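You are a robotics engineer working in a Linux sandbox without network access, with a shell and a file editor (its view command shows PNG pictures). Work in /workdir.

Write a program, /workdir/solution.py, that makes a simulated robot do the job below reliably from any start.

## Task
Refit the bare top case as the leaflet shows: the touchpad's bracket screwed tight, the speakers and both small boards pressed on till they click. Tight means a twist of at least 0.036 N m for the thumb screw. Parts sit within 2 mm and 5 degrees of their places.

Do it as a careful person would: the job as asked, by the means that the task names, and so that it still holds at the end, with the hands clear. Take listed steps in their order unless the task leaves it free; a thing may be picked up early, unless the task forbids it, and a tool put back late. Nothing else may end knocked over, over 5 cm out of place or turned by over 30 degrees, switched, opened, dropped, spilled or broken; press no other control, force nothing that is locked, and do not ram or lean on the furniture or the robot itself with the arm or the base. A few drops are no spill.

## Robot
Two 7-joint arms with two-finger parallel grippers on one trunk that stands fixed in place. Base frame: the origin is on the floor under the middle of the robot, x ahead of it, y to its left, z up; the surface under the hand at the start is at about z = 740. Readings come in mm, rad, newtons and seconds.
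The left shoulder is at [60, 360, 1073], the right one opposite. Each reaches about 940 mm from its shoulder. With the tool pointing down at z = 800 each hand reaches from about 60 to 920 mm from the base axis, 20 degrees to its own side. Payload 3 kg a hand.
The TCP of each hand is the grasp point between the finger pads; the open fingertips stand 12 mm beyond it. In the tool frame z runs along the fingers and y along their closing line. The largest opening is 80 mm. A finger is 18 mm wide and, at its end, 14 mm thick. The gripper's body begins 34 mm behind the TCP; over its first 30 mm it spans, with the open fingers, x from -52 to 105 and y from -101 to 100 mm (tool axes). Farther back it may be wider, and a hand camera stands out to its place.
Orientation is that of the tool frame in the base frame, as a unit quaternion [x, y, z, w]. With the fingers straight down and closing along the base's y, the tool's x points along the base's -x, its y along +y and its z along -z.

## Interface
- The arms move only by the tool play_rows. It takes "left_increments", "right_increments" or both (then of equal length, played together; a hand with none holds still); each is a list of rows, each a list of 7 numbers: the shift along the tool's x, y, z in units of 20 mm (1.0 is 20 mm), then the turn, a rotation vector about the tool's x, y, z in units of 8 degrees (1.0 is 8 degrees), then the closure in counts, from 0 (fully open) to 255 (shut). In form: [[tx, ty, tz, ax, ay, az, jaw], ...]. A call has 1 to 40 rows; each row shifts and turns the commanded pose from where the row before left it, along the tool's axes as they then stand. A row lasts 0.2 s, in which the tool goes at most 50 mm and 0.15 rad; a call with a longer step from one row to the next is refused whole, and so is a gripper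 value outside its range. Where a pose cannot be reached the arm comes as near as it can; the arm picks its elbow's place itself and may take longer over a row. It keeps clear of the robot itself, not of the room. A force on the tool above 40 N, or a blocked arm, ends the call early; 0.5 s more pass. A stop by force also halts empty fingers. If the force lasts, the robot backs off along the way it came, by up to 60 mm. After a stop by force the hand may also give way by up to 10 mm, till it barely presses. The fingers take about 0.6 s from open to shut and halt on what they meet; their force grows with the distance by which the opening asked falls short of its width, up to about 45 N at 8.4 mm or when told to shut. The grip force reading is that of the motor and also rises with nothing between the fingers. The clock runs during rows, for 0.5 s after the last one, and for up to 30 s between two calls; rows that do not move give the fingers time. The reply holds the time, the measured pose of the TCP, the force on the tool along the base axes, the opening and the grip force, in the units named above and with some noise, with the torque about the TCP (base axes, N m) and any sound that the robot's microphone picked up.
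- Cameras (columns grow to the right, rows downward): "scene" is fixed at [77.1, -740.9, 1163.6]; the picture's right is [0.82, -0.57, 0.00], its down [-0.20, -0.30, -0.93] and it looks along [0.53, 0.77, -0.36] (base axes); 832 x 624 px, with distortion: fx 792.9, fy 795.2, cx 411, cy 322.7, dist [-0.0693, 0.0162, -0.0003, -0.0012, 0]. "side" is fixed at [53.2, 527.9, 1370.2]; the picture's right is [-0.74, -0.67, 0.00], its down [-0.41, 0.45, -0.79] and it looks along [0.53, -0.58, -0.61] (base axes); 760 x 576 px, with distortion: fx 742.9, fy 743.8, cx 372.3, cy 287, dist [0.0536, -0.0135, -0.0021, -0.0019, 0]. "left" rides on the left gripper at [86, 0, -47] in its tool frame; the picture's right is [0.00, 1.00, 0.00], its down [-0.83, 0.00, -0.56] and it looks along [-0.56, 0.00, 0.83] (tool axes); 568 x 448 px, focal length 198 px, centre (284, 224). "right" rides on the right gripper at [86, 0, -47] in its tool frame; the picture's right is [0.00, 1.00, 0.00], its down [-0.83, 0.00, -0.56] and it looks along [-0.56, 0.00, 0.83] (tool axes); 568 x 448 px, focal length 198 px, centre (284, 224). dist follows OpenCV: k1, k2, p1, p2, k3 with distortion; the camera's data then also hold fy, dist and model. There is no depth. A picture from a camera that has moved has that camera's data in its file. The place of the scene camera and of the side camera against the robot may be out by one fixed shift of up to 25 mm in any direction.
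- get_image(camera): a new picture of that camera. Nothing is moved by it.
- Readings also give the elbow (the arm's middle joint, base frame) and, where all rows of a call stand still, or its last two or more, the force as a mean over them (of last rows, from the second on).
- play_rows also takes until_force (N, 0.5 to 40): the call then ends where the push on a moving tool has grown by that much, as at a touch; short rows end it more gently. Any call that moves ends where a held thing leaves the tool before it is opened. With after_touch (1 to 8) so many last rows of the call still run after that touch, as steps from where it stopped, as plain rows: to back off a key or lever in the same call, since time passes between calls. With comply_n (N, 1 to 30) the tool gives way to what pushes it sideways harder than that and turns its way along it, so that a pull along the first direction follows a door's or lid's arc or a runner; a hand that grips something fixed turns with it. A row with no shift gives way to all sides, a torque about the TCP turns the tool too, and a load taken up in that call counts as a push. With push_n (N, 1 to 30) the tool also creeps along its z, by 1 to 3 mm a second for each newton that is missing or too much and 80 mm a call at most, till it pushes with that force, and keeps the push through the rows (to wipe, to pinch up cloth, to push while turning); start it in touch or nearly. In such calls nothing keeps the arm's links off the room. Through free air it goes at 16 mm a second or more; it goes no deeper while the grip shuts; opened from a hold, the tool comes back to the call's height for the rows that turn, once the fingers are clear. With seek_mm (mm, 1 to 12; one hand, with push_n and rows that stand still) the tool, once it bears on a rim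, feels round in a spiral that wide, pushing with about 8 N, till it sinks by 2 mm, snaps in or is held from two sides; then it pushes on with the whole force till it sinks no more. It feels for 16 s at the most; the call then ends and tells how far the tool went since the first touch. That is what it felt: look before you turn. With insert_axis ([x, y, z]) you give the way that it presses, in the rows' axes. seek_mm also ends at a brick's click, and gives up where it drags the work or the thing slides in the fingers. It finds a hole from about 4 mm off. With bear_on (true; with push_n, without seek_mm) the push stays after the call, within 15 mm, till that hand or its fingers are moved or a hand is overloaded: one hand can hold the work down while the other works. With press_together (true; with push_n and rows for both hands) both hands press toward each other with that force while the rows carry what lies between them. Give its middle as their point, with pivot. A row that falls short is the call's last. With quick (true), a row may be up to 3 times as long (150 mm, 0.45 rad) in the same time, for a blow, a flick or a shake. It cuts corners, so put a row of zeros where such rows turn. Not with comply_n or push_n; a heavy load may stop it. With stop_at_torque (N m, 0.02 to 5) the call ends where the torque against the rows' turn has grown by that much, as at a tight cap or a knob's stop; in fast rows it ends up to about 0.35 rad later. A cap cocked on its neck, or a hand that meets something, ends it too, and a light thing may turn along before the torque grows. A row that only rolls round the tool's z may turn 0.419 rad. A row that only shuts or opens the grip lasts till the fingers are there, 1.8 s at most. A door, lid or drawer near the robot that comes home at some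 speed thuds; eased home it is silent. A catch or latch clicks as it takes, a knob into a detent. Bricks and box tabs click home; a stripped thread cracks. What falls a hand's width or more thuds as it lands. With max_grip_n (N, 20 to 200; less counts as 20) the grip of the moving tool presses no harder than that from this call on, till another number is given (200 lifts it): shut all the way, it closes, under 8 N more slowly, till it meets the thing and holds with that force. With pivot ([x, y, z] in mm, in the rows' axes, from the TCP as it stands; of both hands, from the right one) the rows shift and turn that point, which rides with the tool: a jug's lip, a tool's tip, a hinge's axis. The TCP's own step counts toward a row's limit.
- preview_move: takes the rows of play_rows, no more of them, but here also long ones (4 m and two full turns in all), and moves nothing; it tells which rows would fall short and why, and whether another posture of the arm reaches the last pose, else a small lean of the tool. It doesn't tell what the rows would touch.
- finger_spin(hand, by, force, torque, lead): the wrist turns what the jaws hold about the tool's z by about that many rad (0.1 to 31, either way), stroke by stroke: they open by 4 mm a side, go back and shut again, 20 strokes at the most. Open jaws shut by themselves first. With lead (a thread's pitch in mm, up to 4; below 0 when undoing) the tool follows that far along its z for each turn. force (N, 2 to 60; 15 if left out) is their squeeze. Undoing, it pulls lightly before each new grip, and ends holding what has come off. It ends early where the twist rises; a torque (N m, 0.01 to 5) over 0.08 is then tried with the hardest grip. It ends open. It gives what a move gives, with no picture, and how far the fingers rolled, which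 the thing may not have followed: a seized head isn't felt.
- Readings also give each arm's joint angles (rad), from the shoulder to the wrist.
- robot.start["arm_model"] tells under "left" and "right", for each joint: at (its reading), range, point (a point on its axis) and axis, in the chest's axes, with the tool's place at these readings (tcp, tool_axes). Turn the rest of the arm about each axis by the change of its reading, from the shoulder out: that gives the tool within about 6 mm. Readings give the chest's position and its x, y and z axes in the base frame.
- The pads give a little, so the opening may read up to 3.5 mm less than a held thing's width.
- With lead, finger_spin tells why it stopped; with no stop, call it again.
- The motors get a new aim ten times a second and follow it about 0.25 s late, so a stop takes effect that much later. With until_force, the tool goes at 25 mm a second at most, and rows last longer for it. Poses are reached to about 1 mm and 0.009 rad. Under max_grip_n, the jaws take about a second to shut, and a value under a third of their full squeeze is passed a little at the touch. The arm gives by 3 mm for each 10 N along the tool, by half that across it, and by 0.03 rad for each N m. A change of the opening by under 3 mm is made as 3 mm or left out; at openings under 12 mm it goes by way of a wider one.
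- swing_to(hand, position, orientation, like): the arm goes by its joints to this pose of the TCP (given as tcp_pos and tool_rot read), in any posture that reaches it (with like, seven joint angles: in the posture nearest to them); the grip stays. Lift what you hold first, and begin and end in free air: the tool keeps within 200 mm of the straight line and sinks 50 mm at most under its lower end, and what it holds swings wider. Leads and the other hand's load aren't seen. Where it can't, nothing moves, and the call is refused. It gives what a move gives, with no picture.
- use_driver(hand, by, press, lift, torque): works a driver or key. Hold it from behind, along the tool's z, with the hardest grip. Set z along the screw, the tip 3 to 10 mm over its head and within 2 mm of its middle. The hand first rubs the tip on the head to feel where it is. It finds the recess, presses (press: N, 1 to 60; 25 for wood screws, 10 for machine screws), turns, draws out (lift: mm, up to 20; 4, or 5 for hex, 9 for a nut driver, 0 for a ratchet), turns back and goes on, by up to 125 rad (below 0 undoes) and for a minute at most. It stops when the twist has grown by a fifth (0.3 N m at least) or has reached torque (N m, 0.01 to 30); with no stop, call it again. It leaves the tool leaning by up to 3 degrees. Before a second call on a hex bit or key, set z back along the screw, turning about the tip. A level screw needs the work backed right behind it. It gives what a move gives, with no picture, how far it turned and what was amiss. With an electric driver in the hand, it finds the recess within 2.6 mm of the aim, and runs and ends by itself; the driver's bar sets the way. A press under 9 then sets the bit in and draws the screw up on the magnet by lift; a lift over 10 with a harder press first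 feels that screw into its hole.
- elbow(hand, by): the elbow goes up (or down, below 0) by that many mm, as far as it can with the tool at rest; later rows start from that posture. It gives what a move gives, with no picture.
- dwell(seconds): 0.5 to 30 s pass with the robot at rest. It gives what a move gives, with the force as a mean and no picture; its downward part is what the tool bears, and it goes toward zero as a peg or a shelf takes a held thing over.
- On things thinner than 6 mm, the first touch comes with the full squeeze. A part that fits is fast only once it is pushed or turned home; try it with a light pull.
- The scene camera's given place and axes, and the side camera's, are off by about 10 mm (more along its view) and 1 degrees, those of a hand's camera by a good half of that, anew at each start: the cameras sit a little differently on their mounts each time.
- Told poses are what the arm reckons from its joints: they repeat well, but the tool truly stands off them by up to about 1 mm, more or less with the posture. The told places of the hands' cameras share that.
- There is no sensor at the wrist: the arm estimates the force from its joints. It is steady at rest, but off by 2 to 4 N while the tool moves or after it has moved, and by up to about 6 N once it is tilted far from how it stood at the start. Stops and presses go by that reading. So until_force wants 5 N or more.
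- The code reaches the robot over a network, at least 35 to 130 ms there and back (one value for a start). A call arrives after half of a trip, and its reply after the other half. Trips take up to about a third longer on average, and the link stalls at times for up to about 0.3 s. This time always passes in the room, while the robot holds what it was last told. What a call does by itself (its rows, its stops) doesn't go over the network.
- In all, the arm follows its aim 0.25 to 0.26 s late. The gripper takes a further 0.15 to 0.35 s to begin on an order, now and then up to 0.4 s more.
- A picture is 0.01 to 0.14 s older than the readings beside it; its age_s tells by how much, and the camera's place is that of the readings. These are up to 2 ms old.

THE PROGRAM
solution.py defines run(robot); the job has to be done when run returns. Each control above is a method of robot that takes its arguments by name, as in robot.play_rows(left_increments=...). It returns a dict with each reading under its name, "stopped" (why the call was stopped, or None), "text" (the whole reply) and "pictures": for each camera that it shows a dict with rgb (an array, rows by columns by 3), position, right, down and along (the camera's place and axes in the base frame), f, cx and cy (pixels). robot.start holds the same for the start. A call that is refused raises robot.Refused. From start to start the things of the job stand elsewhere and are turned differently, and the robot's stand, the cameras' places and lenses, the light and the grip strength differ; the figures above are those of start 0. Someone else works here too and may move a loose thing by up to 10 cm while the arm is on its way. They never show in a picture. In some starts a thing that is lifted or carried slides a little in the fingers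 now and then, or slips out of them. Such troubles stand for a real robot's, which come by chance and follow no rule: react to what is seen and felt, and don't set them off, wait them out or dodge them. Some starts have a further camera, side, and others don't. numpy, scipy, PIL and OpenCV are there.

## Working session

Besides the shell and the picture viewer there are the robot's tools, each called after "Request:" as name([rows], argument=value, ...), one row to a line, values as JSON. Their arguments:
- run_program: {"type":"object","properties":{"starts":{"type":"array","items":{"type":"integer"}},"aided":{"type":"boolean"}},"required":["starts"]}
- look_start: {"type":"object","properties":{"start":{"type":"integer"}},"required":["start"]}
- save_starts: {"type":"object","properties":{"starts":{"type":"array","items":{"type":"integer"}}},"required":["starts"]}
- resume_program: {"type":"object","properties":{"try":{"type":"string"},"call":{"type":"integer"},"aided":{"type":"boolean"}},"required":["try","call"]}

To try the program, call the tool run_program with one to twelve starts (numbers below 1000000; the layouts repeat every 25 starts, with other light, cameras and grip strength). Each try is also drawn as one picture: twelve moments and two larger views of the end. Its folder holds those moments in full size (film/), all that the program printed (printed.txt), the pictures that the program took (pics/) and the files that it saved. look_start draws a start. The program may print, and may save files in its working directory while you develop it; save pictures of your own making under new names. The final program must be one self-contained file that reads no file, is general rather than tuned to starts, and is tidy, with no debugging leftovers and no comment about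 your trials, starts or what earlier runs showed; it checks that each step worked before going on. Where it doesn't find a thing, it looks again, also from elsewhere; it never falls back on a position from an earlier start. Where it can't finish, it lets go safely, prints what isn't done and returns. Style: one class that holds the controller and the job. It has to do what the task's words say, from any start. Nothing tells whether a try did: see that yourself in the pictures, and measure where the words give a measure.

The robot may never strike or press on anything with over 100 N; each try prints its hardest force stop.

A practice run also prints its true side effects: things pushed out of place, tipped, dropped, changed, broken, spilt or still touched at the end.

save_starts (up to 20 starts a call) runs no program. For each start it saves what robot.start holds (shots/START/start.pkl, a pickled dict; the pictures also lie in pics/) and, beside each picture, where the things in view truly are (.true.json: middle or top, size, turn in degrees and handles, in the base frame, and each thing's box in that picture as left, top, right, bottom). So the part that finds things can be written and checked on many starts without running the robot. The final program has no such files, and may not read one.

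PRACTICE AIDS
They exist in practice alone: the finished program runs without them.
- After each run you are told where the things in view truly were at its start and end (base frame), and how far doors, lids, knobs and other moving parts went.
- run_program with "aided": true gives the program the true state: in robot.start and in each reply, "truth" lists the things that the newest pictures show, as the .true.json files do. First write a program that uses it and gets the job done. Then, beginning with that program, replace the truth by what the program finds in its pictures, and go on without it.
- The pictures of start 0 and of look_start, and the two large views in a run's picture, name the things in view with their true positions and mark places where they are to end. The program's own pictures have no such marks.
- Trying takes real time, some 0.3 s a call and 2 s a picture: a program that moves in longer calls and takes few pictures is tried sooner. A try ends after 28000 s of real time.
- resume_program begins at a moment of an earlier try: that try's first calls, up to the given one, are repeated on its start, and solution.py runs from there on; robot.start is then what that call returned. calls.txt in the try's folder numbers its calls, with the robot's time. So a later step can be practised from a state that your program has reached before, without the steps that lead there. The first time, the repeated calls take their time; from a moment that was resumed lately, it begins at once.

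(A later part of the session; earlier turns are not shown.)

```bash
cd /workdir; ls; ls runs | tail -20; grep RESULT runs/015_*/log.txt | cut -c1-200 | head -120; grep -c MISHAP runs/015_*/log.txt; cat dev/e9.py
```

```text
build.sh
dev
lst.py
pics
runs
shots
solution.py
src
start0
010_start13
011_start13
012_start10
012_start13
012_start8
013_start13
014_start12
014_start13
015_start12
015_start13
015_start14
015_start17
015_start2
015_start23
015_start24
015_start3
015_start5
015_start6
015_start7
015_start9
runs/015_start12/log.txt: 149.7 RESULT R3 G200 right dz 1.0 sup 0.85 n73 0 moved 0.4
runs/015_start12/log.txt: 179.3 RESULT R0 G200 right dz -0.0 sup 0.41 n95 0 moved 0.3
runs/015_start12/log.txt: 210.7 RESULT R1 G200 right dz 0.7 sup 0.55 n117 0 moved 0.9
runs/015_start12/log.txt: 242.0 RESULT R2 G200 right dz -0.4 sup 0.50 n139 0 moved 0.6
runs/015_start12/log.txt: 274.7 RESULT R3 G20 right dz 0.1 sup 0.47 n165 0 moved 0.3
runs/015_start12/log.txt: 303.6 RESULT R0 G200 right dz 0.7 sup 0.58 n187 0 moved 1.3
runs/015_start12/log.txt: 334.9 RESULT R1 G20 right dz 0.3 sup 0.52 n211 0 moved 0.2
runs/015_start12/log.txt: 368.7 RESULT R2 G20 right dz 0.1 sup 0.56 n234 0 moved 0.7
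runs/015_start12/log.txt: 400.5 RESULT R3 G20 right dz 0.8 sup 0.44 n259 0 moved 0.5
runs/015_start12/log.txt: 429.8 RESULT R0 G20 right dz 0.0 sup 0.48 n281 0 moved 0.4
runs/015_start12/log.txt: 463.8 RESULT R1 G200 right dz 1.0 sup 0.61 n306 0 moved 0.2
runs/015_start12/log.txt: 496.0 RESULT R2 G200 right dz 0.3 sup 0.61 n330 0 moved 0.7
runs/015_start12/log.txt: 526.5 RESULT R3 G20 right dz 0.3 sup 0.69 n354 0 moved 0.9
runs/015_start12/log.txt: 556.7 RESULT R0 G20 right dz -0.5 sup 0.44 n377 0 moved 0.7
runs/015_start12/log.txt: 587.7 RESULT R1 G200 right dz -0.2 sup 0.58 n400 0 moved 1.8
runs/015_start12/log.txt: 618.0 RESULT R2 G20 right dz 0.9 sup 0.67 n422 0 moved 0.2
runs/015_start13/log.txt: 139.8 RESULT R0 G20 right dz 0.4 sup 0.54 n71 0 moved 0.5
runs/015_start13/log.txt: 170.4 RESULT R1 G200 right dz 0.0 sup 0.02 n96 0 moved 0.0
runs/015_start13/log.txt: 197.6 RESULT R2 G20 right dz 0.5 sup 0.49 n117 0 moved 0.7
runs/015_start13/log.txt: 229.2 RESULT R3 G200 right dz 1.0 sup 0.40 n142 90 moved 10.0
runs/015_start13/log.txt: 268.9 RESULT R0 G20 right dz 1.0 sup 0.67 n172 90 moved 10.4
runs/015_start13/log.txt: 314.9 RESULT R1 G200 right dz 0.9 sup 0.71 n200 0 moved 1.6
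runs/015_start13/log.txt: 348.2 RESULT R2 G20 right dz 0.3 sup 0.44 n223 90 moved 8.9
runs/015_start14/log.txt: 335.4 RESULT R1 G200 right dz 0.2 sup 0.43 n159 0 moved 0.1
runs/015_start14/log.txt: 367.0 RESULT R2 G200 right dz 1.6 sup 0.37 n182 90 moved 9.3
runs/015_start17/log.txt: 148.6 RESULT R3 G20 right dz -0.4 sup 0.42 n72 0 moved 0.3
runs/015_start17/log.txt: 177.5 RESULT R0 G20 right dz 0.7 sup 0.69 n94 90 moved 10.2
runs/015_start17/log.txt: 218.9 RESULT R1 G20 right dz -0.4 sup 0.66 n123 0 moved 0.3
runs/015_start17/log.txt: 249.9 RESULT R2 G200 right dz 0.9 sup 0.51 n144 90 moved 10.0
runs/015_start2/log.txt: 175.0 RESULT R0 G20 right dz 0.7 sup 0.79 n87 0 moved 0.4
runs/015_start2/log.txt: 206.7 RESULT R1 G20 right dz 0.8 sup 0.78 n111 0 moved 0.2
runs/015_start2/log.txt: 240.2 RESULT R2 G200 right dz -0.3 sup 0.75 n134 0 moved 0.4
runs/015_start2/log.txt: 269.7 RESULT R3 G200 right dz 1.2 sup 0.56 n159 90 moved 9.9
runs/015_start2/log.txt: 322.5 RESULT R0 G20 right dz 1.2 sup 0.73 n194 0 moved 0.1
runs/015_start2/log.txt: 350.8 RESULT R1 G200 right dz 1.2 sup 0.67 n217 0 moved 0.4
runs/015_start2/log.txt: 380.1 RESULT R2 G200 right dz 0.9 sup 0.73 n240 0 moved 0.2
runs/015_start2/log.txt: 410.1 RESULT R3 G20 right dz 0.8 sup 0.75 n265 0 moved 0.3
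runs/015_start2/log.txt: 437.0 RESULT R0 G20 right dz 0.5 sup 0.72 n286 0 moved 0.1
runs/015_start2/log.txt: 465.4 RESULT R1 G200 right dz 0.5 sup 0.73 n309 0 moved 0.2
runs/015_start2/log.txt: 496.5 RESULT R2 G200 right dz 1.0 sup 0.75 n333 90 moved 9.0
runs/015_start23/log.txt: 136.0 RESULT R3 G200 right dz 0.1 sup 0.74 n71 0 moved 0.3
runs/015_start23/log.txt: 163.5 RESULT R0 G200 right dz 0.6 sup 0.68 n94 0 moved 0.5
runs/015_start23/log.txt: 191.4 RESULT R1 G200 right dz 0.1 sup 0.78 n118 0 moved 0.2
runs/015_start23/log.txt: 221.2 RESULT R2 G200 right dz 0.4 sup 0.75 n141 0 moved 0.3
runs/015_start23/log.txt: 248.5 RESULT R3 G200 right dz 0.9 sup 0.72 n164 0 moved 0.0
runs/015_start23/log.txt: 276.4 RESULT R0 G20 right dz 0.2 sup 0.75 n188 0 moved 0.4
runs/015_start23/log.txt: 304.4 RESULT R1 G20 right dz 0.5 sup 0.74 n211 0 moved 0.2
runs/015_start23/log.txt: 334.0 RESULT R2 G200 right dz -0.6 sup 0.72 n234 0 moved 0.3
runs/015_start23/log.txt: 362.4 RESULT R3 G200 right dz 0.9 sup 0.73 n258 0 moved 0.1
runs/015_start23/log.txt: 388.3 RESULT R0 G20 right dz 0.2 sup 0.71 n279 0 moved 0.3
runs/015_start23/log.txt: 415.6 RESULT R1 G200 right dz 1.0 sup 0.75 n303 0 moved 0.5
runs/015_start23/log.txt: 443.1 RESULT R2 G200 right dz 0.7 sup 0.71 n324 90 moved 9.7
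runs/015_start23/log.txt: 483.6 RESULT R3 G20 right dz -0.1 sup 0.69 n355 0 moved 0.3
runs/015_start23/log.txt: 512.4 RESULT R0 G200 right dz 0.6 sup 0.88 n378 90 moved 9.7
runs/015_start23/log.txt: 551.9 RESULT R1 G200 right dz 0.5 sup 0.78 n408 0 moved 0.5
runs/015_start23/log.txt: 579.5 RESULT R2 G20 right dz 0.3 sup 0.74 n431 0 moved 0.1
runs/015_start23/log.txt: 608.7 RESULT R3 G20 right dz 0.2 sup 0.70 n456 0 moved 0.2
runs/015_start23/log.txt: 634.7 RESULT R0 G200 right dz 0.7 sup 0.76 n478 90 moved 10.4
runs/015_start24/log.txt: 210.3 RESULT R1 G200 right dz -0.2 sup 0.54 n108 0 moved 0.1
runs/015_start24/log.txt: 238.7 RESULT R2 G200 right dz 0.6 sup 0.65 n131 0 moved 0.2
runs/015_start24/log.txt: 267.3 RESULT R3 G200 right dz 0.6 sup 0.58 n156 0 moved 0.2
runs/015_start24/log.txt: 294.4 RESULT R0 G200 right dz 0.4 sup 0.56 n179 90 moved 10.3
runs/015_start24/log.txt: 378.3 RESULT R2 G20 right dz 0.2 sup 0.77 n237 0 moved 0.5
runs/015_start24/log.txt: 407.8 RESULT R3 G20 right dz 0.7 sup 0.73 n262 0 moved 0.4
runs/015_start24/log.txt: 435.0 RESULT R0 G20 right dz 1.1 sup 0.56 n285 0 moved 0.0
runs/015_start24/log.txt: 465.4 RESULT R1 G20 right dz 0.7 sup 0.74 n309 0 moved 0.1
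runs/015_start24/log.txt: 496.9 RESULT R2 G200 right dz 0.9 sup 0.57 n332 90 moved 10.4
runs/015_start24/log.txt: 577.0 RESULT R3 G200 left dz -0.3 sup 0.56 n383 0 moved 0.8
runs/015_start24/log.txt: 605.0 RESULT R0 G20 left dz 1.2 sup 0.75 n406 90 moved 10.1
runs/015_start3/log.txt: 145.7 RESULT R1 G20 right dz 0.2 sup 0.62 n72 0 moved 0.2
runs/015_start3/log.txt: 175.6 RESULT R2 G20 right dz 0.5 sup 0.62 n95 90 moved 8.8
runs/015_start3/log.txt: 223.6 RESULT R3 G20 right dz 0.4 sup 0.75 n126 0 moved 0.4
runs/015_start3/log.txt: 251.7 RESULT R0 G20 right dz 0.1 sup 0.54 n149 0 moved 0.2
runs/015_start3/log.txt: 281.0 RESULT R1 G200 right dz 0.9 sup 0.02 n173 0 moved 0.4
runs/015_start3/log.txt: 311.5 RESULT R2 G200 right dz 0.8 sup 0.57 n196 0 moved 0.1
runs/015_start3/log.txt: 344.0 RESULT R3 G200 right dz 0.5 sup 0.76 n221 0 moved 0.1
runs/015_start3/log.txt: 375.5 RESULT R0 G200 right dz 0.2 sup 0.53 n244 90 moved 10.2
runs/015_start5/log.txt: 138.4 RESULT R3 G200 right dz 1.4 sup 0.55 n71 90 moved 3.1
runs/015_start5/log.txt: 176.8 RESULT R0 G200 right dz 0.6 sup 0.57 n98 0 moved 0.7
runs/015_start5/log.txt: 205.6 RESULT R1 G20 right dz 0.0 sup 0.63 n121 0 moved 0.2
runs/015_start5/log.txt: 235.3 RESULT R2 G20 right dz 0.0 sup 0.68 n142 0 moved 0.4
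runs/015_start5/log.txt: 264.2 RESULT R3 G20 right dz 0.5 sup 0.63 n167 0 moved 0.1
runs/015_start5/log.txt: 292.1 RESULT R0 G20 right dz -0.0 sup 0.76 n188 0 moved 0.2
runs/015_start5/log.txt: 321.1 RESULT R1 G20 right dz 0.2 sup 0.66 n212 0 moved 0.3
runs/015_start5/log.txt: 351.1 RESULT R2 G200 right dz 1.2 sup 0.76 n235 90 moved 10.2
runs/015_start5/log.txt: 393.3 RESULT R3 G200 right dz -0.4 sup 0.64 n267 0 moved 0.3
runs/015_start5/log.txt: 420.5 RESULT R0 G200 right dz -0.1 sup 0.64 n290 0 moved 0.2
runs/015_start5/log.txt: 449.2 RESULT R1 G20 right dz -0.2 sup 0.76 n314 0 moved 0.8
runs/015_start5/log.txt: 478.1 RESULT R2 G20 right dz 0.9 sup 0.72 n336 90 moved 10.5
runs/015_start5/log.txt: 519.6 RESULT R3 G20 right dz 0.1 sup 0.62 n367 0 moved 0.0
runs/015_start5/log.txt: 548.0 RESULT R0 G20 right dz 0.4 sup 0.70 n390 0 moved 0.2
runs/015_start5/log.txt: 575.6 RESULT R1 G20 right dz 0.3 sup 0.73 n413 0 moved 0.2
runs/015_start5/log.txt: 605.6 RESULT R2 G200 right dz 0.6 sup 0.69 n435 90 moved 9.0
runs/015_start6/log.txt: 140.6 RESULT R1 G20 right dz 0.2 sup 0.66 n72 0 moved 0.3
runs/015_start6/log.txt: 169.2 RESULT R2 G20 right dz -0.0 sup 0.63 n95 0 moved 0.2
runs/015_start6/log.txt: 199.9 RESULT R3 G200 right dz 0.3 sup 0.62 n121 0 moved 0.3
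runs/015_start6/log.txt: 228.6 RESULT R0 G200 right dz 0.4 sup 0.66 n144 0 moved 0.2
runs/015_start6/log.txt: 256.6 RESULT R1 G200 right dz 0.9 sup 0.60 n167 0 moved 0.2
runs/015_start6/log.txt: 285.8 RESULT R2 G20 right dz 0.8 sup 0.62 n189 90 moved 9.8
runs/015_start6/log.txt: 328.8 RESULT R3 G20 right dz 0.7 sup 0.64 n220 0 moved 1.1
runs/015_start6/log.txt: 355.2 RESULT R0 G20 right dz 0.3 sup 0.67 n241 0 moved 1.2
runs/015_start6/log.txt: 385.6 RESULT R1 G20 right dz 0.3 sup 0.89 n265 0 moved 0.3
runs/015_start6/log.txt: 413.9 RESULT R2 G20 right dz 0.6 sup 0.61 n288 0 moved 0.3
runs/015_start6/log.txt: 444.2 RESULT R3 G200 right dz 0.7 sup 0.82 n313 90 moved 7.5
runs/015_start6/log.txt: 484.6 RESULT R0 G20 right dz 0.4 sup 0.64 n341 0 moved 0.2
runs/015_start6/log.txt: 514.7 RESULT R1 G20 right dz 0.5 sup 0.56 n365 90 moved 10.0
runs/015_start7/log.txt: 144.4 RESULT R0 G200 right dz 0.7 sup 0.75 n72 0 moved 0.2
runs/015_start7/log.txt: 174.0 RESULT R1 G20 right dz 0.6 sup 0.65 n96 0 moved 0.3
runs/015_start7/log.txt: 205.3 RESULT R2 G20 right dz 0.5 sup 0.68 n119 0 moved 0.2
runs/015_start7/log.txt: 238.1 RESULT R3 G20 right dz 0.6 sup 0.74 n145 0 moved 0.1
runs/015_start7/log.txt: 266.6 RESULT R0 G20 right dz 0.6 sup 0.67 n167 0 moved 0.5
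runs/015_start7/log.txt: 299.1 RESULT R1 G200 right dz 0.2 sup 0.74 n191 0 moved 0.5
runs/015_start7/log.txt: 332.1 RESULT R2 G200 right dz 0.7 sup 0.71 n214 0 moved 0.3
runs/015_start7/log.txt: 364.4 RESULT R3 G200 right dz 1.4 sup 0.62 n239 90 moved 3.4
runs/015_start7/log.txt: 403.0 RESULT R0 G20 right dz 0.1 sup 0.75 n267 0 moved 0.1
runs/015_start7/log.txt: 431.8 RESULT R1 G200 right dz 0.4 sup 0.66 n290 0 moved 0.7
runs/015_start7/log.txt: 459.6 RESULT R2 G200 right dz 0.2 sup 0.68 n312 0 moved 0.1
runs/015_start7/log.txt: 490.8 RESULT R3 G200 right dz 1.0 sup 0.66 n337 0 moved 0.3
runs/015_start7/log.txt: 520.5 RESULT R0 G20 right dz -0.0 sup 0.85 n359 0 moved 0.4
runs/015_start7/log.txt: 550.6 RESULT R1 G20 right dz 0.8 sup 0.81 n383 90 moved 10.0
runs/015_start12/log.txt:0
runs/015_start13/log.txt:0
runs/015_start14/log.txt:0
runs/015_start17/log.txt:0
runs/015_start2/log.txt:0
runs/015_start23/log.txt:0
runs/015_start24/log.txt:2
runs/015_start3/log.txt:0
runs/015_start5/log.txt:0
runs/015_start6/log.txt:0
runs/015_start7/log.txt:0
runs/015_start9/log.txt:0

def _exp(self):
    self.persist('ready', self.get_ready)
    seed = int(self.reading['left_tcp_pos'][0] * 10 + self.robot.start['right_tcp_pos'][1] * 10 + self.case[0, 3] * 7)
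    rng = np.random.default_rng(abs(seed)); n = int(rng.integers(4))
    while self.reading['t'] < 640:
        try:
            self.let_go()
            screw = min(self.loose(THUMB_SCREW), key=lambda s: apart(s.pose, self.case @ level(-160, 0, 0)) + 100 * (posture(s.pose) != 0) + 300 * s.started)
            self.examine(screw, screw.hand)
            if hasattr(screw, 'var'): _log('RESULT', screw.var, posture(screw.pose), 'moved %.1f' % apart(screw.pose, screw.was)); del screw.var
            if posture(screw.pose) != UPRIGHT:
                screw.started = True
                if all(s.started for s in self.loose(THUMB_SCREW)): self.set_aside(screw); screw.started = False
                continue
            n += 1; R = n % 4; G = (20, 200)[int(rng.integers(2))]
            places = self.free_places(screw, UPRIGHT); rng.shuffle(places)
            plan = self.plan(screw, driving_grips(), places[:10]); hand = plan.hand
            self.play(hand, [(self.aim[hand], self.opening[hand])], max_grip_n=G)
            self.pick(screw, plan)
            goal = plan.target @ screw.grip.tool
            self.travel(hand, raised(goal, HOVER))
            v = self.look(hand); guess = self.told(hand) @ inverse(screw.grip.tool); axes = np.abs(screw.grip.tool[:3, :3])
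            f, sup = fit(SCREW, guess, [v], np.r_[axes @ (0.1, 0.3, 1.5), .1, .1, .1], (3, 2, 1.5, 1.5)); dz = f[2, 3] - guess[2, 3]
            self.move(hand, raised(goal, 5), speed=10)
            self.feel(hand, (0, 0, -10), speed=0.5 if R == 2 else 1.5)
            if R == 3: self.move(hand, raised(self.aim[hand], 0.6), speed=10)
            F = self.reading[hand + '_ft_force']
            self.held = None; screw.pose = screw.was = self.told(hand) @ inverse(screw.grip.tool)
            for w in ((14,), (11.8, 18), (18,), (11.8, 18))[R]:
                self.jaws(hand, w)
                if w < 15: self.look(hand)
            if R == 2: self.look(hand)
            self.withdraw(hand)
            screw.var = 'R%d G%d %s dz %.1f sup %.2f n%d' % (R, G, hand, dz, sup, self.robot.n)
        except (RuntimeError, self.robot.Refused) as e: _log('MISHAP', e)
Refit.run = _exp
```

```bash
cd /workdir; wc -l src/*; cat src/f_class.py
```

```text
   89 src/a_geometry.py
  138 src/b_shapes.py
  118 src/c_models.py
  307 src/d_vision.py
   59 src/e_grips.py
  716 src/f_class.py
 1427 total
# ---------------------------------------------------------------- the controller and the job

WIDE, HOVER = 80, 25
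ATTEMPTS = 12
QUICK_STROKES = 18
# Places of the left hand for looking the job board over, from far to near: x, y, z, yaw, lean.
LOOKOUTS = [(-40, 290, 150, 0, 15), (25, 250, 125, -70, 0), (-60, 20, 130, 0, 15), (-50, 0, 75, 0, 0), (-50, 0, 75, -120, 0)]


class Refit:
    """Drives both arms through the leaflet's steps. A mishap raises RuntimeError, and the step begins anew."""

    def __init__(self, robot):
        self.robot, self.reading = robot, robot.start
        self.shoulder = {hand: np.add(robot.start["chest position"], robot.start["arm_model"][hand]["point"][0])
                         for hand in SIDE}
        self.aim = {hand: self.told(hand) for hand in SIDE}
        self.opening = dict.fromkeys(SIDE, WIDE)
        self.mount = {}
        self.case = self.leaflet = self.held = None
        self.things, self.spots = [], []
        self.surveys = self.clicks = 0

    # ------------------------------------------------------------ the job

    def run(self):
        before, after = ([(name, partial(self.install, kind, level(*seat))) for name, kind, seat in parts]
                         for parts in (STEPS_BEFORE_SCREWS, STEPS_AFTER_SCREWS))
        screws = [(f"thumb screw {number}", partial(self.fasten, level(*hole, SCREW_STARTED)))
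                  for number, hole in enumerate(HOLES, 1)]
        steps = [("finding the case", self.get_ready)] + before + screws + after
        while steps and self.persist(*steps[0]):
            steps.pop(0)
        self.persist("clearing the hands", self.retire)
        print("Not done: " + ", ".join(name for name, _ in steps) if steps else "The top case is refitted.")

    def persist(self, name, step):
        """Try a step until it says that it is done."""
        for _ in range(ATTEMPTS):
            try:
                self.let_go()
                if step():
                    return True
            except (RuntimeError, self.robot.Refused) as mishap:
                print(f"{name}: {mishap}")
        return False

    def get_ready(self):
        self.find_case()
        self.survey()
        self.find_screws()
        return True

    def retire(self):
        for hand in SIDE if self.case is not None else ():
            self.cross(hand, self.parking(hand))
        return True

    def install(self, kind, seat):
        """Put a part on its seat, and press it on if it is one that clicks."""
        part = self.part_for(kind, seat)
        self.make_room(part, seat)
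        grips = part_grips(kind)
        plan = self.plan(part, grips, [(self.case @ seat, 0)])
        self.examine(part, plan and plan.hand)
        if kind.clicks or not self.sits(part, seat):
            plan = self.plan(part, grips, [(self.case @ seat, 0)])
            if not plan:
                self.set_aside(part)
                return False
            self.pick(part, plan)
            self.press_home(seat)
            self.release()
            self.examine(part, plan.hand)
        part.done = self.sits(part, seat)
        if not part.done:
            raise RuntimeError("it does not sit in its place")
        return True

    def press_home(self, seat):
        hand, kind, clicks = self.held.hand, self.held.kind, self.clicks
        travel = 3.5 if kind.clicks else 1.8
        self.line_up(seat)
        self.feel(hand, (0, 0, -kind.depth - 6))
        if self.height_over(seat) > travel:
            self.push(hand, 10)
        if self.height_over(seat) > travel:
            self.push(hand, 10, seek_mm=2.5)
        if self.height_over(seat) > travel:
            raise RuntimeError("it does not go down onto its seat")
        for force in (16, 26, 35):
            if kind.clicks and self.clicks == clicks:
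                self.feel(hand, (0, 0, -16), force, speed=1.2)
        if kind.clicks and self.clicks == clicks and self.height_over(seat) > 0.8:
            raise RuntimeError("it does not click")

    def sits(self, part, seat):
        error = inverse(self.case @ seat) @ part.pose
        turned = wrapped(heading(error), 180 if part.kind.symmetric else 360)
        return np.linalg.norm(error[:3, 3]) < 1.7 and abs(turned) < 3 and tilt(error) < 4

    def fasten(self, hole):
        """Start a screw in a hole and turn it tight."""
        screw = self.screw_for(hole)
        if not screw.started:
            self.make_room(screw, hole)
            self.examine(screw)
            plan = posture(screw.pose) == UPRIGHT and self.plan(screw, driving_grips(), [(self.case @ hole, 0)])
            if not plan:
                self.set_aside(screw)
                return False
            self.pick(screw, plan)
            self.line_up(hole)
            self.feel(plan.hand, (0, 0, -8), speed=1.5)
            self.run_down()
        tight = self.tighten(screw)
        height = self.head_height(screw.hand, hole)
        screw.started = height < SCREW_STARTED - 1
        screw.done = tight and height < SCREW_TIGHT + 1
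        if not screw.done:
            raise RuntimeError("it is not tight yet" if screw.started else "its thread has not taken")
        screw.pose = raised(self.case @ hole, SCREW_TIGHT - SCREW_STARTED)
        return True

    def run_down(self):
        """Turn the held screw most of its way in, by quarter turns that keep the fingers off the pins."""
        screw, hand = self.held, self.held.hand
        axis, self.held = self.aim[hand], None
        screw.pose, screw.axis = self.told(hand) @ inverse(screw.grip.tool), axis
        self.play(hand, [(axis @ level(0, 0, 0, angle), 0) for angle in (22.5, 45)])
        for stroke in range(QUICK_STROKES):
            back = [(axis @ level(0, 0, stroke / 8, angle), 14.5) for angle in np.linspace(45, -45, 5)]
            forth = [(axis @ level(0, 0, (stroke + step / 4) / 8, 22.5 * step - 45), 0) for step in range(5)]
            self.play(hand, back + forth)
            if not self.holds(hand, screw.grip):
                raise RuntimeError("the screw has left its hole")
        screw.started = True

    def tighten(self, screw):
        """Turn a started screw on until it takes the twist; tells whether it did."""
        hand, start = screw.hand, screw.axis @ level(0, 0, 2.4, -43)
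        if np.linalg.norm(self.aim[hand][:3, 3] - start[:3, 3]) > 5:
            self.opening[hand] = 15
            self.travel(hand, raised(start, HOVER))
        self.jaws(hand, 15)
        for _ in range(8):
            self.move(hand, start, speed=8)
            self.note(self.robot.finger_spin(hand=hand, by=1.5, force=15, torque=0.055, lead=0.5))
            self.aim[hand], self.opening[hand] = self.told(hand), max(15, self.width(hand))
            tight = "rose to the torque" in self.reading["text"]
            if tight or "hold nothing" in self.reading["text"]:
                break
        self.withdraw(hand)
        return tight

    # ------------------------------------------------------------ making room

    def make_room(self, newcomer, seat):
        """Set aside what lies on a seat or where the fingers will be."""
        room = Record(pose=self.case @ seat, form=newcomer.form)
        for thing in self.loose():
            for _ in range(4):
                footprint = moved(thing.pose, underside(thing.form)) * (1, 1, 0) + (0, 0, room.pose[2, 3])
                if thing is not newcomer and clearance([room], footprint) < 23:
                    self.examine(thing)
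                    self.set_aside(thing)

    def set_aside(self, thing):
        """Bring a thing to the free strip that both hands reach; a screw is stood upright on the way if it can be."""
        if thing.form is not SCREW:
            ways = [(part_grips(thing.kind), UPRIGHT)]
        else:
            angle = posture(thing.pose)
            ways = [(head_grips(angle), angle)]
            if angle == LEANING:
                ways.insert(0, (head_grips(angle, squarely=True), UPRIGHT))
            elif angle != UPRIGHT and (plan := self.plan(thing, shank_grips(angle))):
                self.pick(thing, plan)
                self.hand_over()
                return self.put_down()
        for grips, angle in ways:
            if plan := self.plan(thing, grips, self.free_places(thing, angle)):
                self.pick(thing, plan)
                return self.set_down(plan.target)
        if thing.form is not SCREW:
            raise RuntimeError("no grip reaches the part")
        self.sweep(thing)

    def hand_over(self):
        """Pass a screw that is held by its shank to the other hand, which takes it by its head."""
        screw, giver = self.held, self.held.hand
        taker, grasp = OTHER[giver], driving_grips()[0]
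        x, _, z = moved(self.case, (-150, 0, 105))
        self.travel(giver, level(x, 0, z, 90 * SIDE[taker]) @ tipped(LYING) @ screw.grip.tool)
        meeting = self.told(giver) @ inverse(screw.grip.tool) @ grasp.tool
        self.opening[taker] = 24
        self.cross(taker, meeting @ level(0, 0, -60))
        self.settle(taker, meeting @ level(0, 0, -10))
        self.feel(taker, 10 * meeting[:3, 2])
        self.jaws(taker, 0)
        if self.holds(taker, grasp):
            screw.hand, screw.grip, screw.angle = taker, grasp, UPRIGHT
        empty = OTHER[screw.hand]
        self.jaws(empty, 20)
        self.move(empty, shifted(self.aim[empty], (0, 60 * SIDE[empty], 0)), speed=15)

    def sweep(self, screw):
        """Push a screw that no grip reaches to a more open or a nearer place."""
        obstacles, middle, options = self.obstacles(screw), screw.pose[:3, 3], []
        ground, tools = surface(self.floors(), middle[:2]), pushers()
        for hand, direction in product(SIDE, range(0, 360, 15)):
            frame = level(*middle, direction)
            starts = frame @ tools
            costs = self.effort(hand, starts, (0, 0), obstacles)
            for distance in (15, 30, 45):
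                shift = distance * frame[:3, 0]
                lane = moved(frame, cloud(range(3, distance), (-3, 3), [0]))[:, :2]
                before, after = (max(0, self.wrist(hand, pose(at, pointing(0)))[0] - 690) for at in (middle, middle + shift))
                if surface(obstacles, lane).max() > ground + 1 or after > before:
                    break
                costs = np.maximum(costs, self.effort(hand, shifted(starts, shift), (0, 0), obstacles))
                uneven = np.abs(surface(obstacles, grid(around(shifted(frame, shift * 0.8), 24), 2)) - ground) > 1
                total = costs + distance / 30 + 20 * uneven.mean() + after / 4 + tools[:, 2, 3] / 3 + np.abs(tools[:, 1, 3]) / 5
                options.append((total.min(), hand, starts[total.argmin()], shift))
        cost, hand, start, shift = min(options, key=lambda option: option[0], default=[np.inf] * 4)
        if cost == np.inf:
            raise RuntimeError("the fingers cannot get at the screw")
        self.opening[hand] = 0
        self.travel(hand, raised(start, HOVER))
        self.come_down(hand, start)
        self.feel(hand, shift, 10)
        screw.pose = shifted(screw.pose, shift * 0.8)
        self.move(hand, shifted(self.aim[hand], -4 * shift / np.linalg.norm(shift)), speed=4)
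        self.withdraw(hand)

    def free_places(self, thing, angle):
        """Poses, each with a cost, at which a thing tipped by an angle can rest on the strip before the case."""
        height = MAT + (SCREW_HEIGHT[angle] if thing.form is SCREW else 0)
        places = [level(x, y, height, yaw) @ tipped(angle)
                  for x, y, yaw in product((-175, -150), range(-180, 181, 30), range(-180, 180, 30))]
        points = carried(places, underside(thing.form))
        gaps = clearance(self.obstacles(thing)[1:], moved(self.case, points * (1, 1, 0) + (0, 0, MAT)))
        options = []
        for place, gap, nearest in zip(places, gaps, points[..., 0].min(1)):
            if gap > 8 and nearest > -198:
                turned = 0 if thing.form is SCREW else abs(heading(place)) / 30
                options.append((self.case @ place, (40 - gap) / 5 + abs((self.case @ place)[1, 3]) / 100 + turned))
        return sorted(options, key=lambda option: option[1])[:72]

    # ------------------------------------------------------------ finding things

    def find_case(self):
        for place in ((420, 200, 1000), (480, 280, 1040), None):
            fits = [fit(CASE, guess, [view], (20, 20, 10, 1.5, 1.5, 5), (6, 4, 3, 2, 1.5))
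                    for view in map(self.look, SIDE)
                    for guess in search(CASE, (BENCH_HEIGHT - BENCH, 0.5), [view], (350, 950, -400, 400), range(0, 360, 4), 4, 3)]
            found, support = best_of(fits)
            if support > 0.5:
                self.case = level(*found[:2, 3], BENCH_HEIGHT - BENCH, heading(found))
                return
            for hand in SIDE if place else ():
                self.move(hand, pose(np.multiply(place, (1, SIDE[hand], 1)), pointing(0)))
        raise RuntimeError("the case is not in sight")

    def survey(self):
        """Look the job board over with both hands, each time from other places, and note what lies where."""
        ahead, inward, lower, swing = [(0, 0, 0, 0), (50, -50, 30, -30), (-70, 60, 40, 20)][self.surveys % 3]
        self.surveys += 1
        views = []
        for hand, side in SIDE.items():
            own, self.opening[hand] = [], WIDE
            for x, y, z, yaw, lean in LOOKOUTS:
                place = pose((x + ahead, side * (y - inward * (y > 100)), max(z - lower, 65)), pointing(side * (yaw + swing), lean))
                self.travel(hand, self.within_reach(hand, self.case @ place))
                own.append(self.look(hand))
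            if hand not in self.mount:
                mount, case, support = calibrate(own, self.case)
                if support < 0.6:
                    raise RuntimeError(f"the {hand} camera does not show the case clearly")
                self.mount[hand], self.case = mount, case
            views += [mounted(view, self.mount[hand]) for view in own]
        self.find_leaflet(views)
        self.things = [thing for thing in self.things if thing.done or thing.form is SCREW]
        area = np.repeat(self.case[:2, 3], 2) + (-250, 220, -430, 430)
        for kind in (BRACKET, TOUCHPAD, SPEAKER, SPEAKER, PORT_BOARD, BAR, POWER_BOARD):
            if sum(thing.kind is kind for thing in self.things) < 1 + (kind is SPEAKER):
                found, support = find_part(kind, views, area, self.case[2, 3], self.things)
                if support > 0.5:
                    self.add(kind, found)
        self.spots = self.screw_spots(views, area, 10)

    def find_leaflet(self, views):
        area = np.repeat(self.case[:2, 3], 2) + (145, 280, -200, 200)
        found, support = best_of(fit(LEAFLET, guess, views, (9, 9, 1, 0.1, 0.1, 3), (8, 6, 4, 2, 1.5))
< truncated lines 302-431 >
...eaches))
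        slid = fits[1][1] > fits[0][1] + 0.1
        if max(fits[0][1], fits[1][1]) < 0.3 or slid and thing.form is SCREW:
            raise RuntimeError("it has slid in the fingers")
        thing.pose = fits[int(slid)][0]
        thing.grip.tool = inverse(thing.pose) @ tool

    def look(self, hand):
        picture = self.robot.get_image(camera=hand)["pictures"][hand]
        return view_of(picture, self.told(hand)[:3, 3], self.width(hand), self.mount.get(hand, np.eye(4)))

    # ------------------------------------------------------------ planning

    def floors(self):
        """What a screw may rest on."""
        return [Record(pose=self.case, form=GROUND)] + [thing for thing in self.things if thing.done and thing.kind is BRACKET]

    def obstacles(self, but=None):
        """All that a hand may run into, the ground first."""
        leaflet = self.leaflet or Record(pose=self.case @ level(150, 0, BENCH), form=UNSEEN_LEAFLET_ROOM)
        fixed = [Record(pose=self.case, form=GROUND), Record(pose=self.case, form=FIXTURES), leaflet]
        return fixed + [thing for thing in self.things if thing is not but and thing is not self.held]

    def easy_yaw(self, hand, tool):
        """The yaw at which the wrist is in the middle of its range."""
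        x, y, _ = tool[:3, 3] - self.shoulder[hand]
        return math.degrees(math.atan2(y, x)) - SIDE[hand] * min(45, 90 - tilt(tool[:3, :3] @ DOWN))

    def yaw(self, hand, tool):
        easy = self.easy_yaw(hand, tool)
        return easy + wrapped(heading(tool[:3, :3] @ DOWN) - easy)

    def wrist(self, hand, tool):
        """How far the wrist is from the shoulder, and how far it is twisted from the middle of its range."""
        x, y, z = moved(inverse(tool), self.shoulder[hand]) + (0, 0, 207)
        return math.hypot(z, math.hypot(x, y) - 88), abs(wrapped(math.degrees(math.atan2(y, x)) + 45 * SIDE[hand]))

    def strain(self, hand, tool):
        """How awkward a pose is for an arm; infinite if it is out of reach."""
        stretch, twist = self.wrist(hand, tool)
        if stretch > 713 or twist > 157:
            return np.inf
        return twist / 200 + max(0, twist - 110) / 20 + max(0, stretch - 680) / 10 + tilt(tool[:3, :3] @ DOWN) / 8

    def within_reach(self, hand, tool):
        """A pose drawn toward the shoulder until the arm reaches it and the hand is clear of the room."""
        inward = (self.shoulder[hand] - tool[:3, 3]) * (1, 1, 0)
        tools = [shifted(tool, share * inward) for share in np.arange(0, 0.4, 0.02)]
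        return tools[np.argmin(self.effort(hand, tools, (WIDE, WIDE), self.obstacles(), 20) + 0.3 * np.arange(len(tools)))]

    def effort(self, hand, tools, jaws, obstacles, margin=6):
        """The cost of each tool pose, by its strain and by the room that the jaws have between two openings."""
        costs = np.array([self.strain(hand, tool) for tool in tools])
        able = np.isfinite(costs)
        if able.any():
            gaps = clearance(obstacles, carried(np.array(tools)[able], hand_points(*jaws)))
            costs[able] += np.where(gaps > margin / 6, np.maximum(margin - gaps, 0) / 2, np.inf)
        return costs

    def plan(self, thing, grips, targets=None):
        """The easiest hand and grip that take a thing to one of the targets (poses with costs), or None."""
        best, obstacles = None, self.obstacles(thing)
        for hand in SIDE:
            tools = [thing.pose @ each.spin @ each.tool for each in grips]
            costs = self.effort(hand, tools, (grips[0].width, grips[0].opening), obstacles)
            costs += np.array([each.cost for each in grips]) + (hand != thing.hand)
            for index in np.argsort(costs)[:3000 // len(targets or [None])]:
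                if costs[index] < (best.cost if best else np.inf):
                    target, cost = (None, 0) if targets is None else self.best_target(hand, grips[index], targets, obstacles)
                    if costs[index] + cost < (best.cost if best else np.inf):
                        best = Record(hand=hand, grip=grips[index], target=target, cost=costs[index] + cost)
        return best

    def best_target(self, hand, grasp, targets, obstacles):
        if not targets:
            return None, np.inf
        costs = self.effort(hand, [target @ grasp.tool for target, _ in targets], (grasp.width, grasp.opening), obstacles)
        costs += [cost for _, cost in targets]
        return targets[costs.argmin()][0], costs.min()

    # ------------------------------------------------------------ taking and leaving

    def pick(self, thing, plan):
        hand, grasp = plan.hand, Record(**vars(plan.grip))
        if thing.hand != hand:
            thing.hand, thing.views = self.close_views(hand, thing.pose[:3, 3], 2)
        self.opening[hand] = grasp.opening
        self.travel(hand, raised(thing.pose @ grasp.spin @ grasp.tool, HOVER))
        self.confirm(thing, self.look(hand))
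        goal = thing.pose @ grasp.spin @ grasp.tool
        self.come_down(hand, goal @ level(grasp.entry, 0, 0))
        if grasp.entry:
            self.move(hand, self.aim[hand] @ level(-grasp.entry - 0.7, 0, 0), speed=1)
        else:
            grasp.tool = grasp.tool @ nudge(six_of(inverse(goal) @ self.told(hand)) * (1, 0, 1, 0, 1, 0))
        self.jaws(hand, 0)
        if not self.holds(hand, grasp):
            raise RuntimeError("the fingers have missed it")
        self.held, thing.grip = thing, grasp
        thing.angle = posture(thing.pose) if thing.form is SCREW else UPRIGHT
        self.lift(hand)

    def come_down(self, hand, goal):
        """Lower open fingers to a pose, making sure that nothing is in their way."""
        self.settle(hand, raised(goal, 10))
        for _ in range(2):
            rest = self.told(hand)[2, 3] - goal[2, 3]
            if rest > 0.6:
                self.feel(hand, (0, 0, -rest))
        if self.told(hand)[2, 3] - goal[2, 3] > 1.5:
            raise RuntimeError("the fingers have met something")

    def lift(self, hand):
        """Raise the held thing, unless something holds it fast."""
        if self.feel(hand, (0, 0, 12), 15, speed=4):
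            self.release()
            raise RuntimeError("it is held fast")
        self.move(hand, raised(self.aim[hand], HOVER - 12), speed=12)

    def line_up(self, seat):
        """Bring the held thing just over its seat, by what the camera shows of both."""
        thing, hand = self.held, self.held.hand
        for height, approach in ((HOVER, self.travel), (thing.kind.depth + 3, partial(self.move, speed=8))):
            approach(hand, raised(self.case @ seat @ thing.grip.tool, height))
            view = self.look(hand)
            self.refit_grip(view)
            self.refit_case([view])
        self.settle(hand, raised(self.case @ seat @ thing.grip.tool, height), np.abs(thing.form.solids[:, 3]).max())

    def height_over(self, seat):
        return (self.told(self.held.hand) @ inverse(self.held.grip.tool))[2, 3] - (self.case @ seat)[2, 3]

    def set_down(self, target):
        hand, goal = self.held.hand, target @ self.held.grip.tool
        self.travel(hand, raised(goal, HOVER))
        self.move(hand, raised(goal, 6), speed=10)
        self.feel(hand, (0, 0, -11), speed=1.5)
        self.release()

    def put_down(self):
        """Set the held thing on the free strip, or else right below the hand."""
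        thing, hand = self.held, self.held.hand
        target, cost = self.best_target(hand, thing.grip, self.free_places(thing, thing.angle), self.obstacles())
        if cost < np.inf:
            return self.set_down(target)
        self.feel(hand, (0, 0, self.case[2, 3] + BENCH - self.told(hand)[2, 3]))
        self.release()

    def release(self):
        thing, hand, self.held = self.held, self.held.hand, None
        thing.pose = self.told(hand) @ inverse(thing.grip.tool)
        self.jaws(hand, thing.grip.opening)
        self.withdraw(hand)

    def withdraw(self, hand):
        self.resume(hand)
        self.move(hand, raised(self.aim[hand], HOVER), speed=10)

    def let_go(self):
        """Leave both hands empty and above the work."""
        for hand in SIDE if self.case is not None else ():
            is_low = self.told(hand)[2, 3] < self.case[2, 3] + 32
            if self.held and self.held.hand == hand:
                if is_low:
                    self.lift(hand)
                self.put_down()
            elif is_low:
                self.jaws(hand, min(max(self.opening[hand], self.width(hand) + 7), WIDE))
                self.withdraw(hand)

    # ------------------------------------------------------------ moving

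    def parking(self, hand):
        return pose((400, 430 * SIDE[hand], 980), pointing(-20 * SIDE[hand]))

    def is_parked(self, hand):
        return apart(self.aim[hand], self.parking(hand)) < 20

    def travel(self, hand, goal):
        """Take a hand to a pose, with the other one out of its way."""
        if not self.is_parked(OTHER[hand]):
            self.cross(OTHER[hand], self.parking(OTHER[hand]))
        self.cross(hand, goal)

    def cross(self, hand, goal):
        """Take a hand to a pose by the lowest way that is clear."""
        start, obstacles = self.aim[hand], self.obstacles()
        points = hand_points(*sorted((self.width(hand), max(self.opening[hand], self.width(hand)))))
        laden = self.held and self.held.hand == hand
        if laden:
            points = np.vstack([points, moved(inverse(self.held.grip.tool), underside(self.held.form))])
        routes = [[start, goal]]
        for back, height in product((0, 90), (50, 70, 100, 150, 200)):
            a, b = (raised(end, max(0, self.case[2, 3] + height - end[2, 3])) for end in (start, goal))
            routes.append([start, a, shifted(a, (-back, 0, 0)), shifted(b, (-back, 0, 0)), b, goal])
        wanted, tried = min(20, clearance(obstacles, carried([start, goal], points)).min() - 1), []
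        for route in routes:
            tools = [tool for a, b in zip(route, route[1:]) for tool in self.path(hand, a, b, 15)]
            tried.append((route, clearance(obstacles, carried(tools, points)).min()))
            if tried[-1][1] >= wanted:
                break
        route, _ = best_of(tried)
        self.move(hand, *[b for a, b in zip(route, route[1:]) if not np.allclose(a, b)], goal, speed=30 if laden else 45)
        self.resume(hand)

    def path(self, hand, start, goal, speed):
        """Poses from one to another, a row apart, that keep the wrist within its range and end gently."""
        ends = []
        for tool in (start, goal):
            yaw = self.yaw(hand, tool)
            ends.append(np.r_[tool[:3, 3], yaw, six_of(pose(rotation=turn(0, 0, -yaw) @ tool[:3, :3] @ DOWN))[3:]])
        change = ends[1] - ends[0]
        rows = max(np.linalg.norm(change[:3]) / speed, np.linalg.norm(change[3:]) / 7.8)
        count = math.ceil(rows - 0.3)
        shares = np.minimum(np.arange(1, count + 2) / (count + 0.3), 1)
        return [pose(at[:3], turn(0, 0, at[3]) @ turn(*at[4:]) @ DOWN) for at in ends[0] + np.outer(shares, change)]

    def move(self, hand, *goals, speed=45, **options):
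        tools = [tool for a, b in zip((self.aim[hand], *goals), goals) for tool in self.path(hand, a, b, speed)]
        if self.play(hand, [(tool, self.opening[hand]) for tool in tools], **options) and not options:
            raise RuntimeError(f"the {hand} arm was stopped: {self.reading['stopped']}")

    def settle(self, hand, goal, lever=0):
        """Go to a pose and correct what the arm falls short; with a lever, also its turn about the vertical."""
        self.move(hand, goal, speed=10)
        for gain in (0.8, 0.4):
            aim, told = self.aim[hand], self.told(hand)
            shift, swing = goal[:3, 3] - told[:3, 3], (lever > 0) * heading(goal @ inverse(told))
            if np.linalg.norm(shift * (1, 1, 0.4)) > 0.4 or lever * math.radians(abs(swing)) > 0.4:
                self.move(hand, pose(aim[:3, 3] + gain * shift, turn(0, 0, gain * swing) @ aim[:3, :3]), speed=10)

    def feel(self, hand, shift, force=6, speed=2.5):
        """Shift a hand until the force on it has grown by so much; tells whether it did."""
        start, direction = self.aim[hand], np.divide(shift, np.linalg.norm(shift))
        self.move(hand, shifted(start, shift), speed=speed, until_force=force)
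        if self.reading["stopped"]:
            self.aim[hand] = shifted(start, direction * (direction @ (self.told(hand) - start)[:3, 3]))
        return bool(self.reading["stopped"])

    def push(self, hand, force, **options):
        self.play(hand, [(self.aim[hand], self.opening[hand])] * 8, push_n=force, insert_axis=list(-self.aim[hand][2, :3]), **options)
        self.aim[hand] = pose(self.told(hand)[:3, 3], self.aim[hand][:3, :3])

    def jaws(self, hand, opening):
        self.play(hand, [(self.aim[hand], opening)] * 3)

    def resume(self, hand):
        """Go on from where a hand is, if that is clearly not where it was sent."""
        aim, told = self.aim[hand], self.told(hand)
        error = six_of(inverse(aim) @ told)
        if np.linalg.norm(error[3:]) > 1.5:
            self.aim[hand] = told
        elif np.linalg.norm(error[:3]) > 1.5:
            self.aim[hand] = pose(told[:3, 3], aim[:3, :3])

    def play(self, hand, steps, **options):
        """Play a row for each pose and opening; tells whether the robot stopped early."""
        for first in range(0, len(steps), 40):
            rows, aim = [], self.aim[hand]
            for tool, opening in steps[first:first + 40]:
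                step = six_of(inverse(aim) @ tool) / (20, 20, 20, 8, 8, 8)
                rows.append(step.round(6).tolist() + [round(255 * (1 - opening / WIDE))])
                aim = tool
            self.note(self.robot.play_rows(**{f"{hand}_increments": rows}, **options))
            self.aim[hand], self.opening[hand] = self.told(hand) if self.reading["stopped"] else aim, opening
            self.check_load()
            if self.reading["stopped"]:
                return True
        return False

    def check_load(self):
        thing = self.held
        if thing and not self.holds(thing.hand, thing.grip):
            below = self.told(thing.hand) @ inverse(thing.grip.tool)
            self.held, thing.pose = None, level(*below[:2, 3], self.case[2, 3], heading(below))
            raise RuntimeError("it has slipped out of the fingers")

    def note(self, reading):
        self.reading = reading
        self.clicks += reading["text"].count("snap")

    def holds(self, hand, grasp):
        return 0.75 * grasp.width - 1 < self.width(hand) < grasp.width + 2.5

    def width(self, hand):
        return self.reading[f"{hand}_grip_width"]

    def told(self, hand):
        return pose(self.reading[f"{hand}_tcp_pos"], Rotation.from_quat(self.reading[f"{hand}_tool_rot"]).as_matrix())


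def run(robot):
    Refit(robot).run()
```

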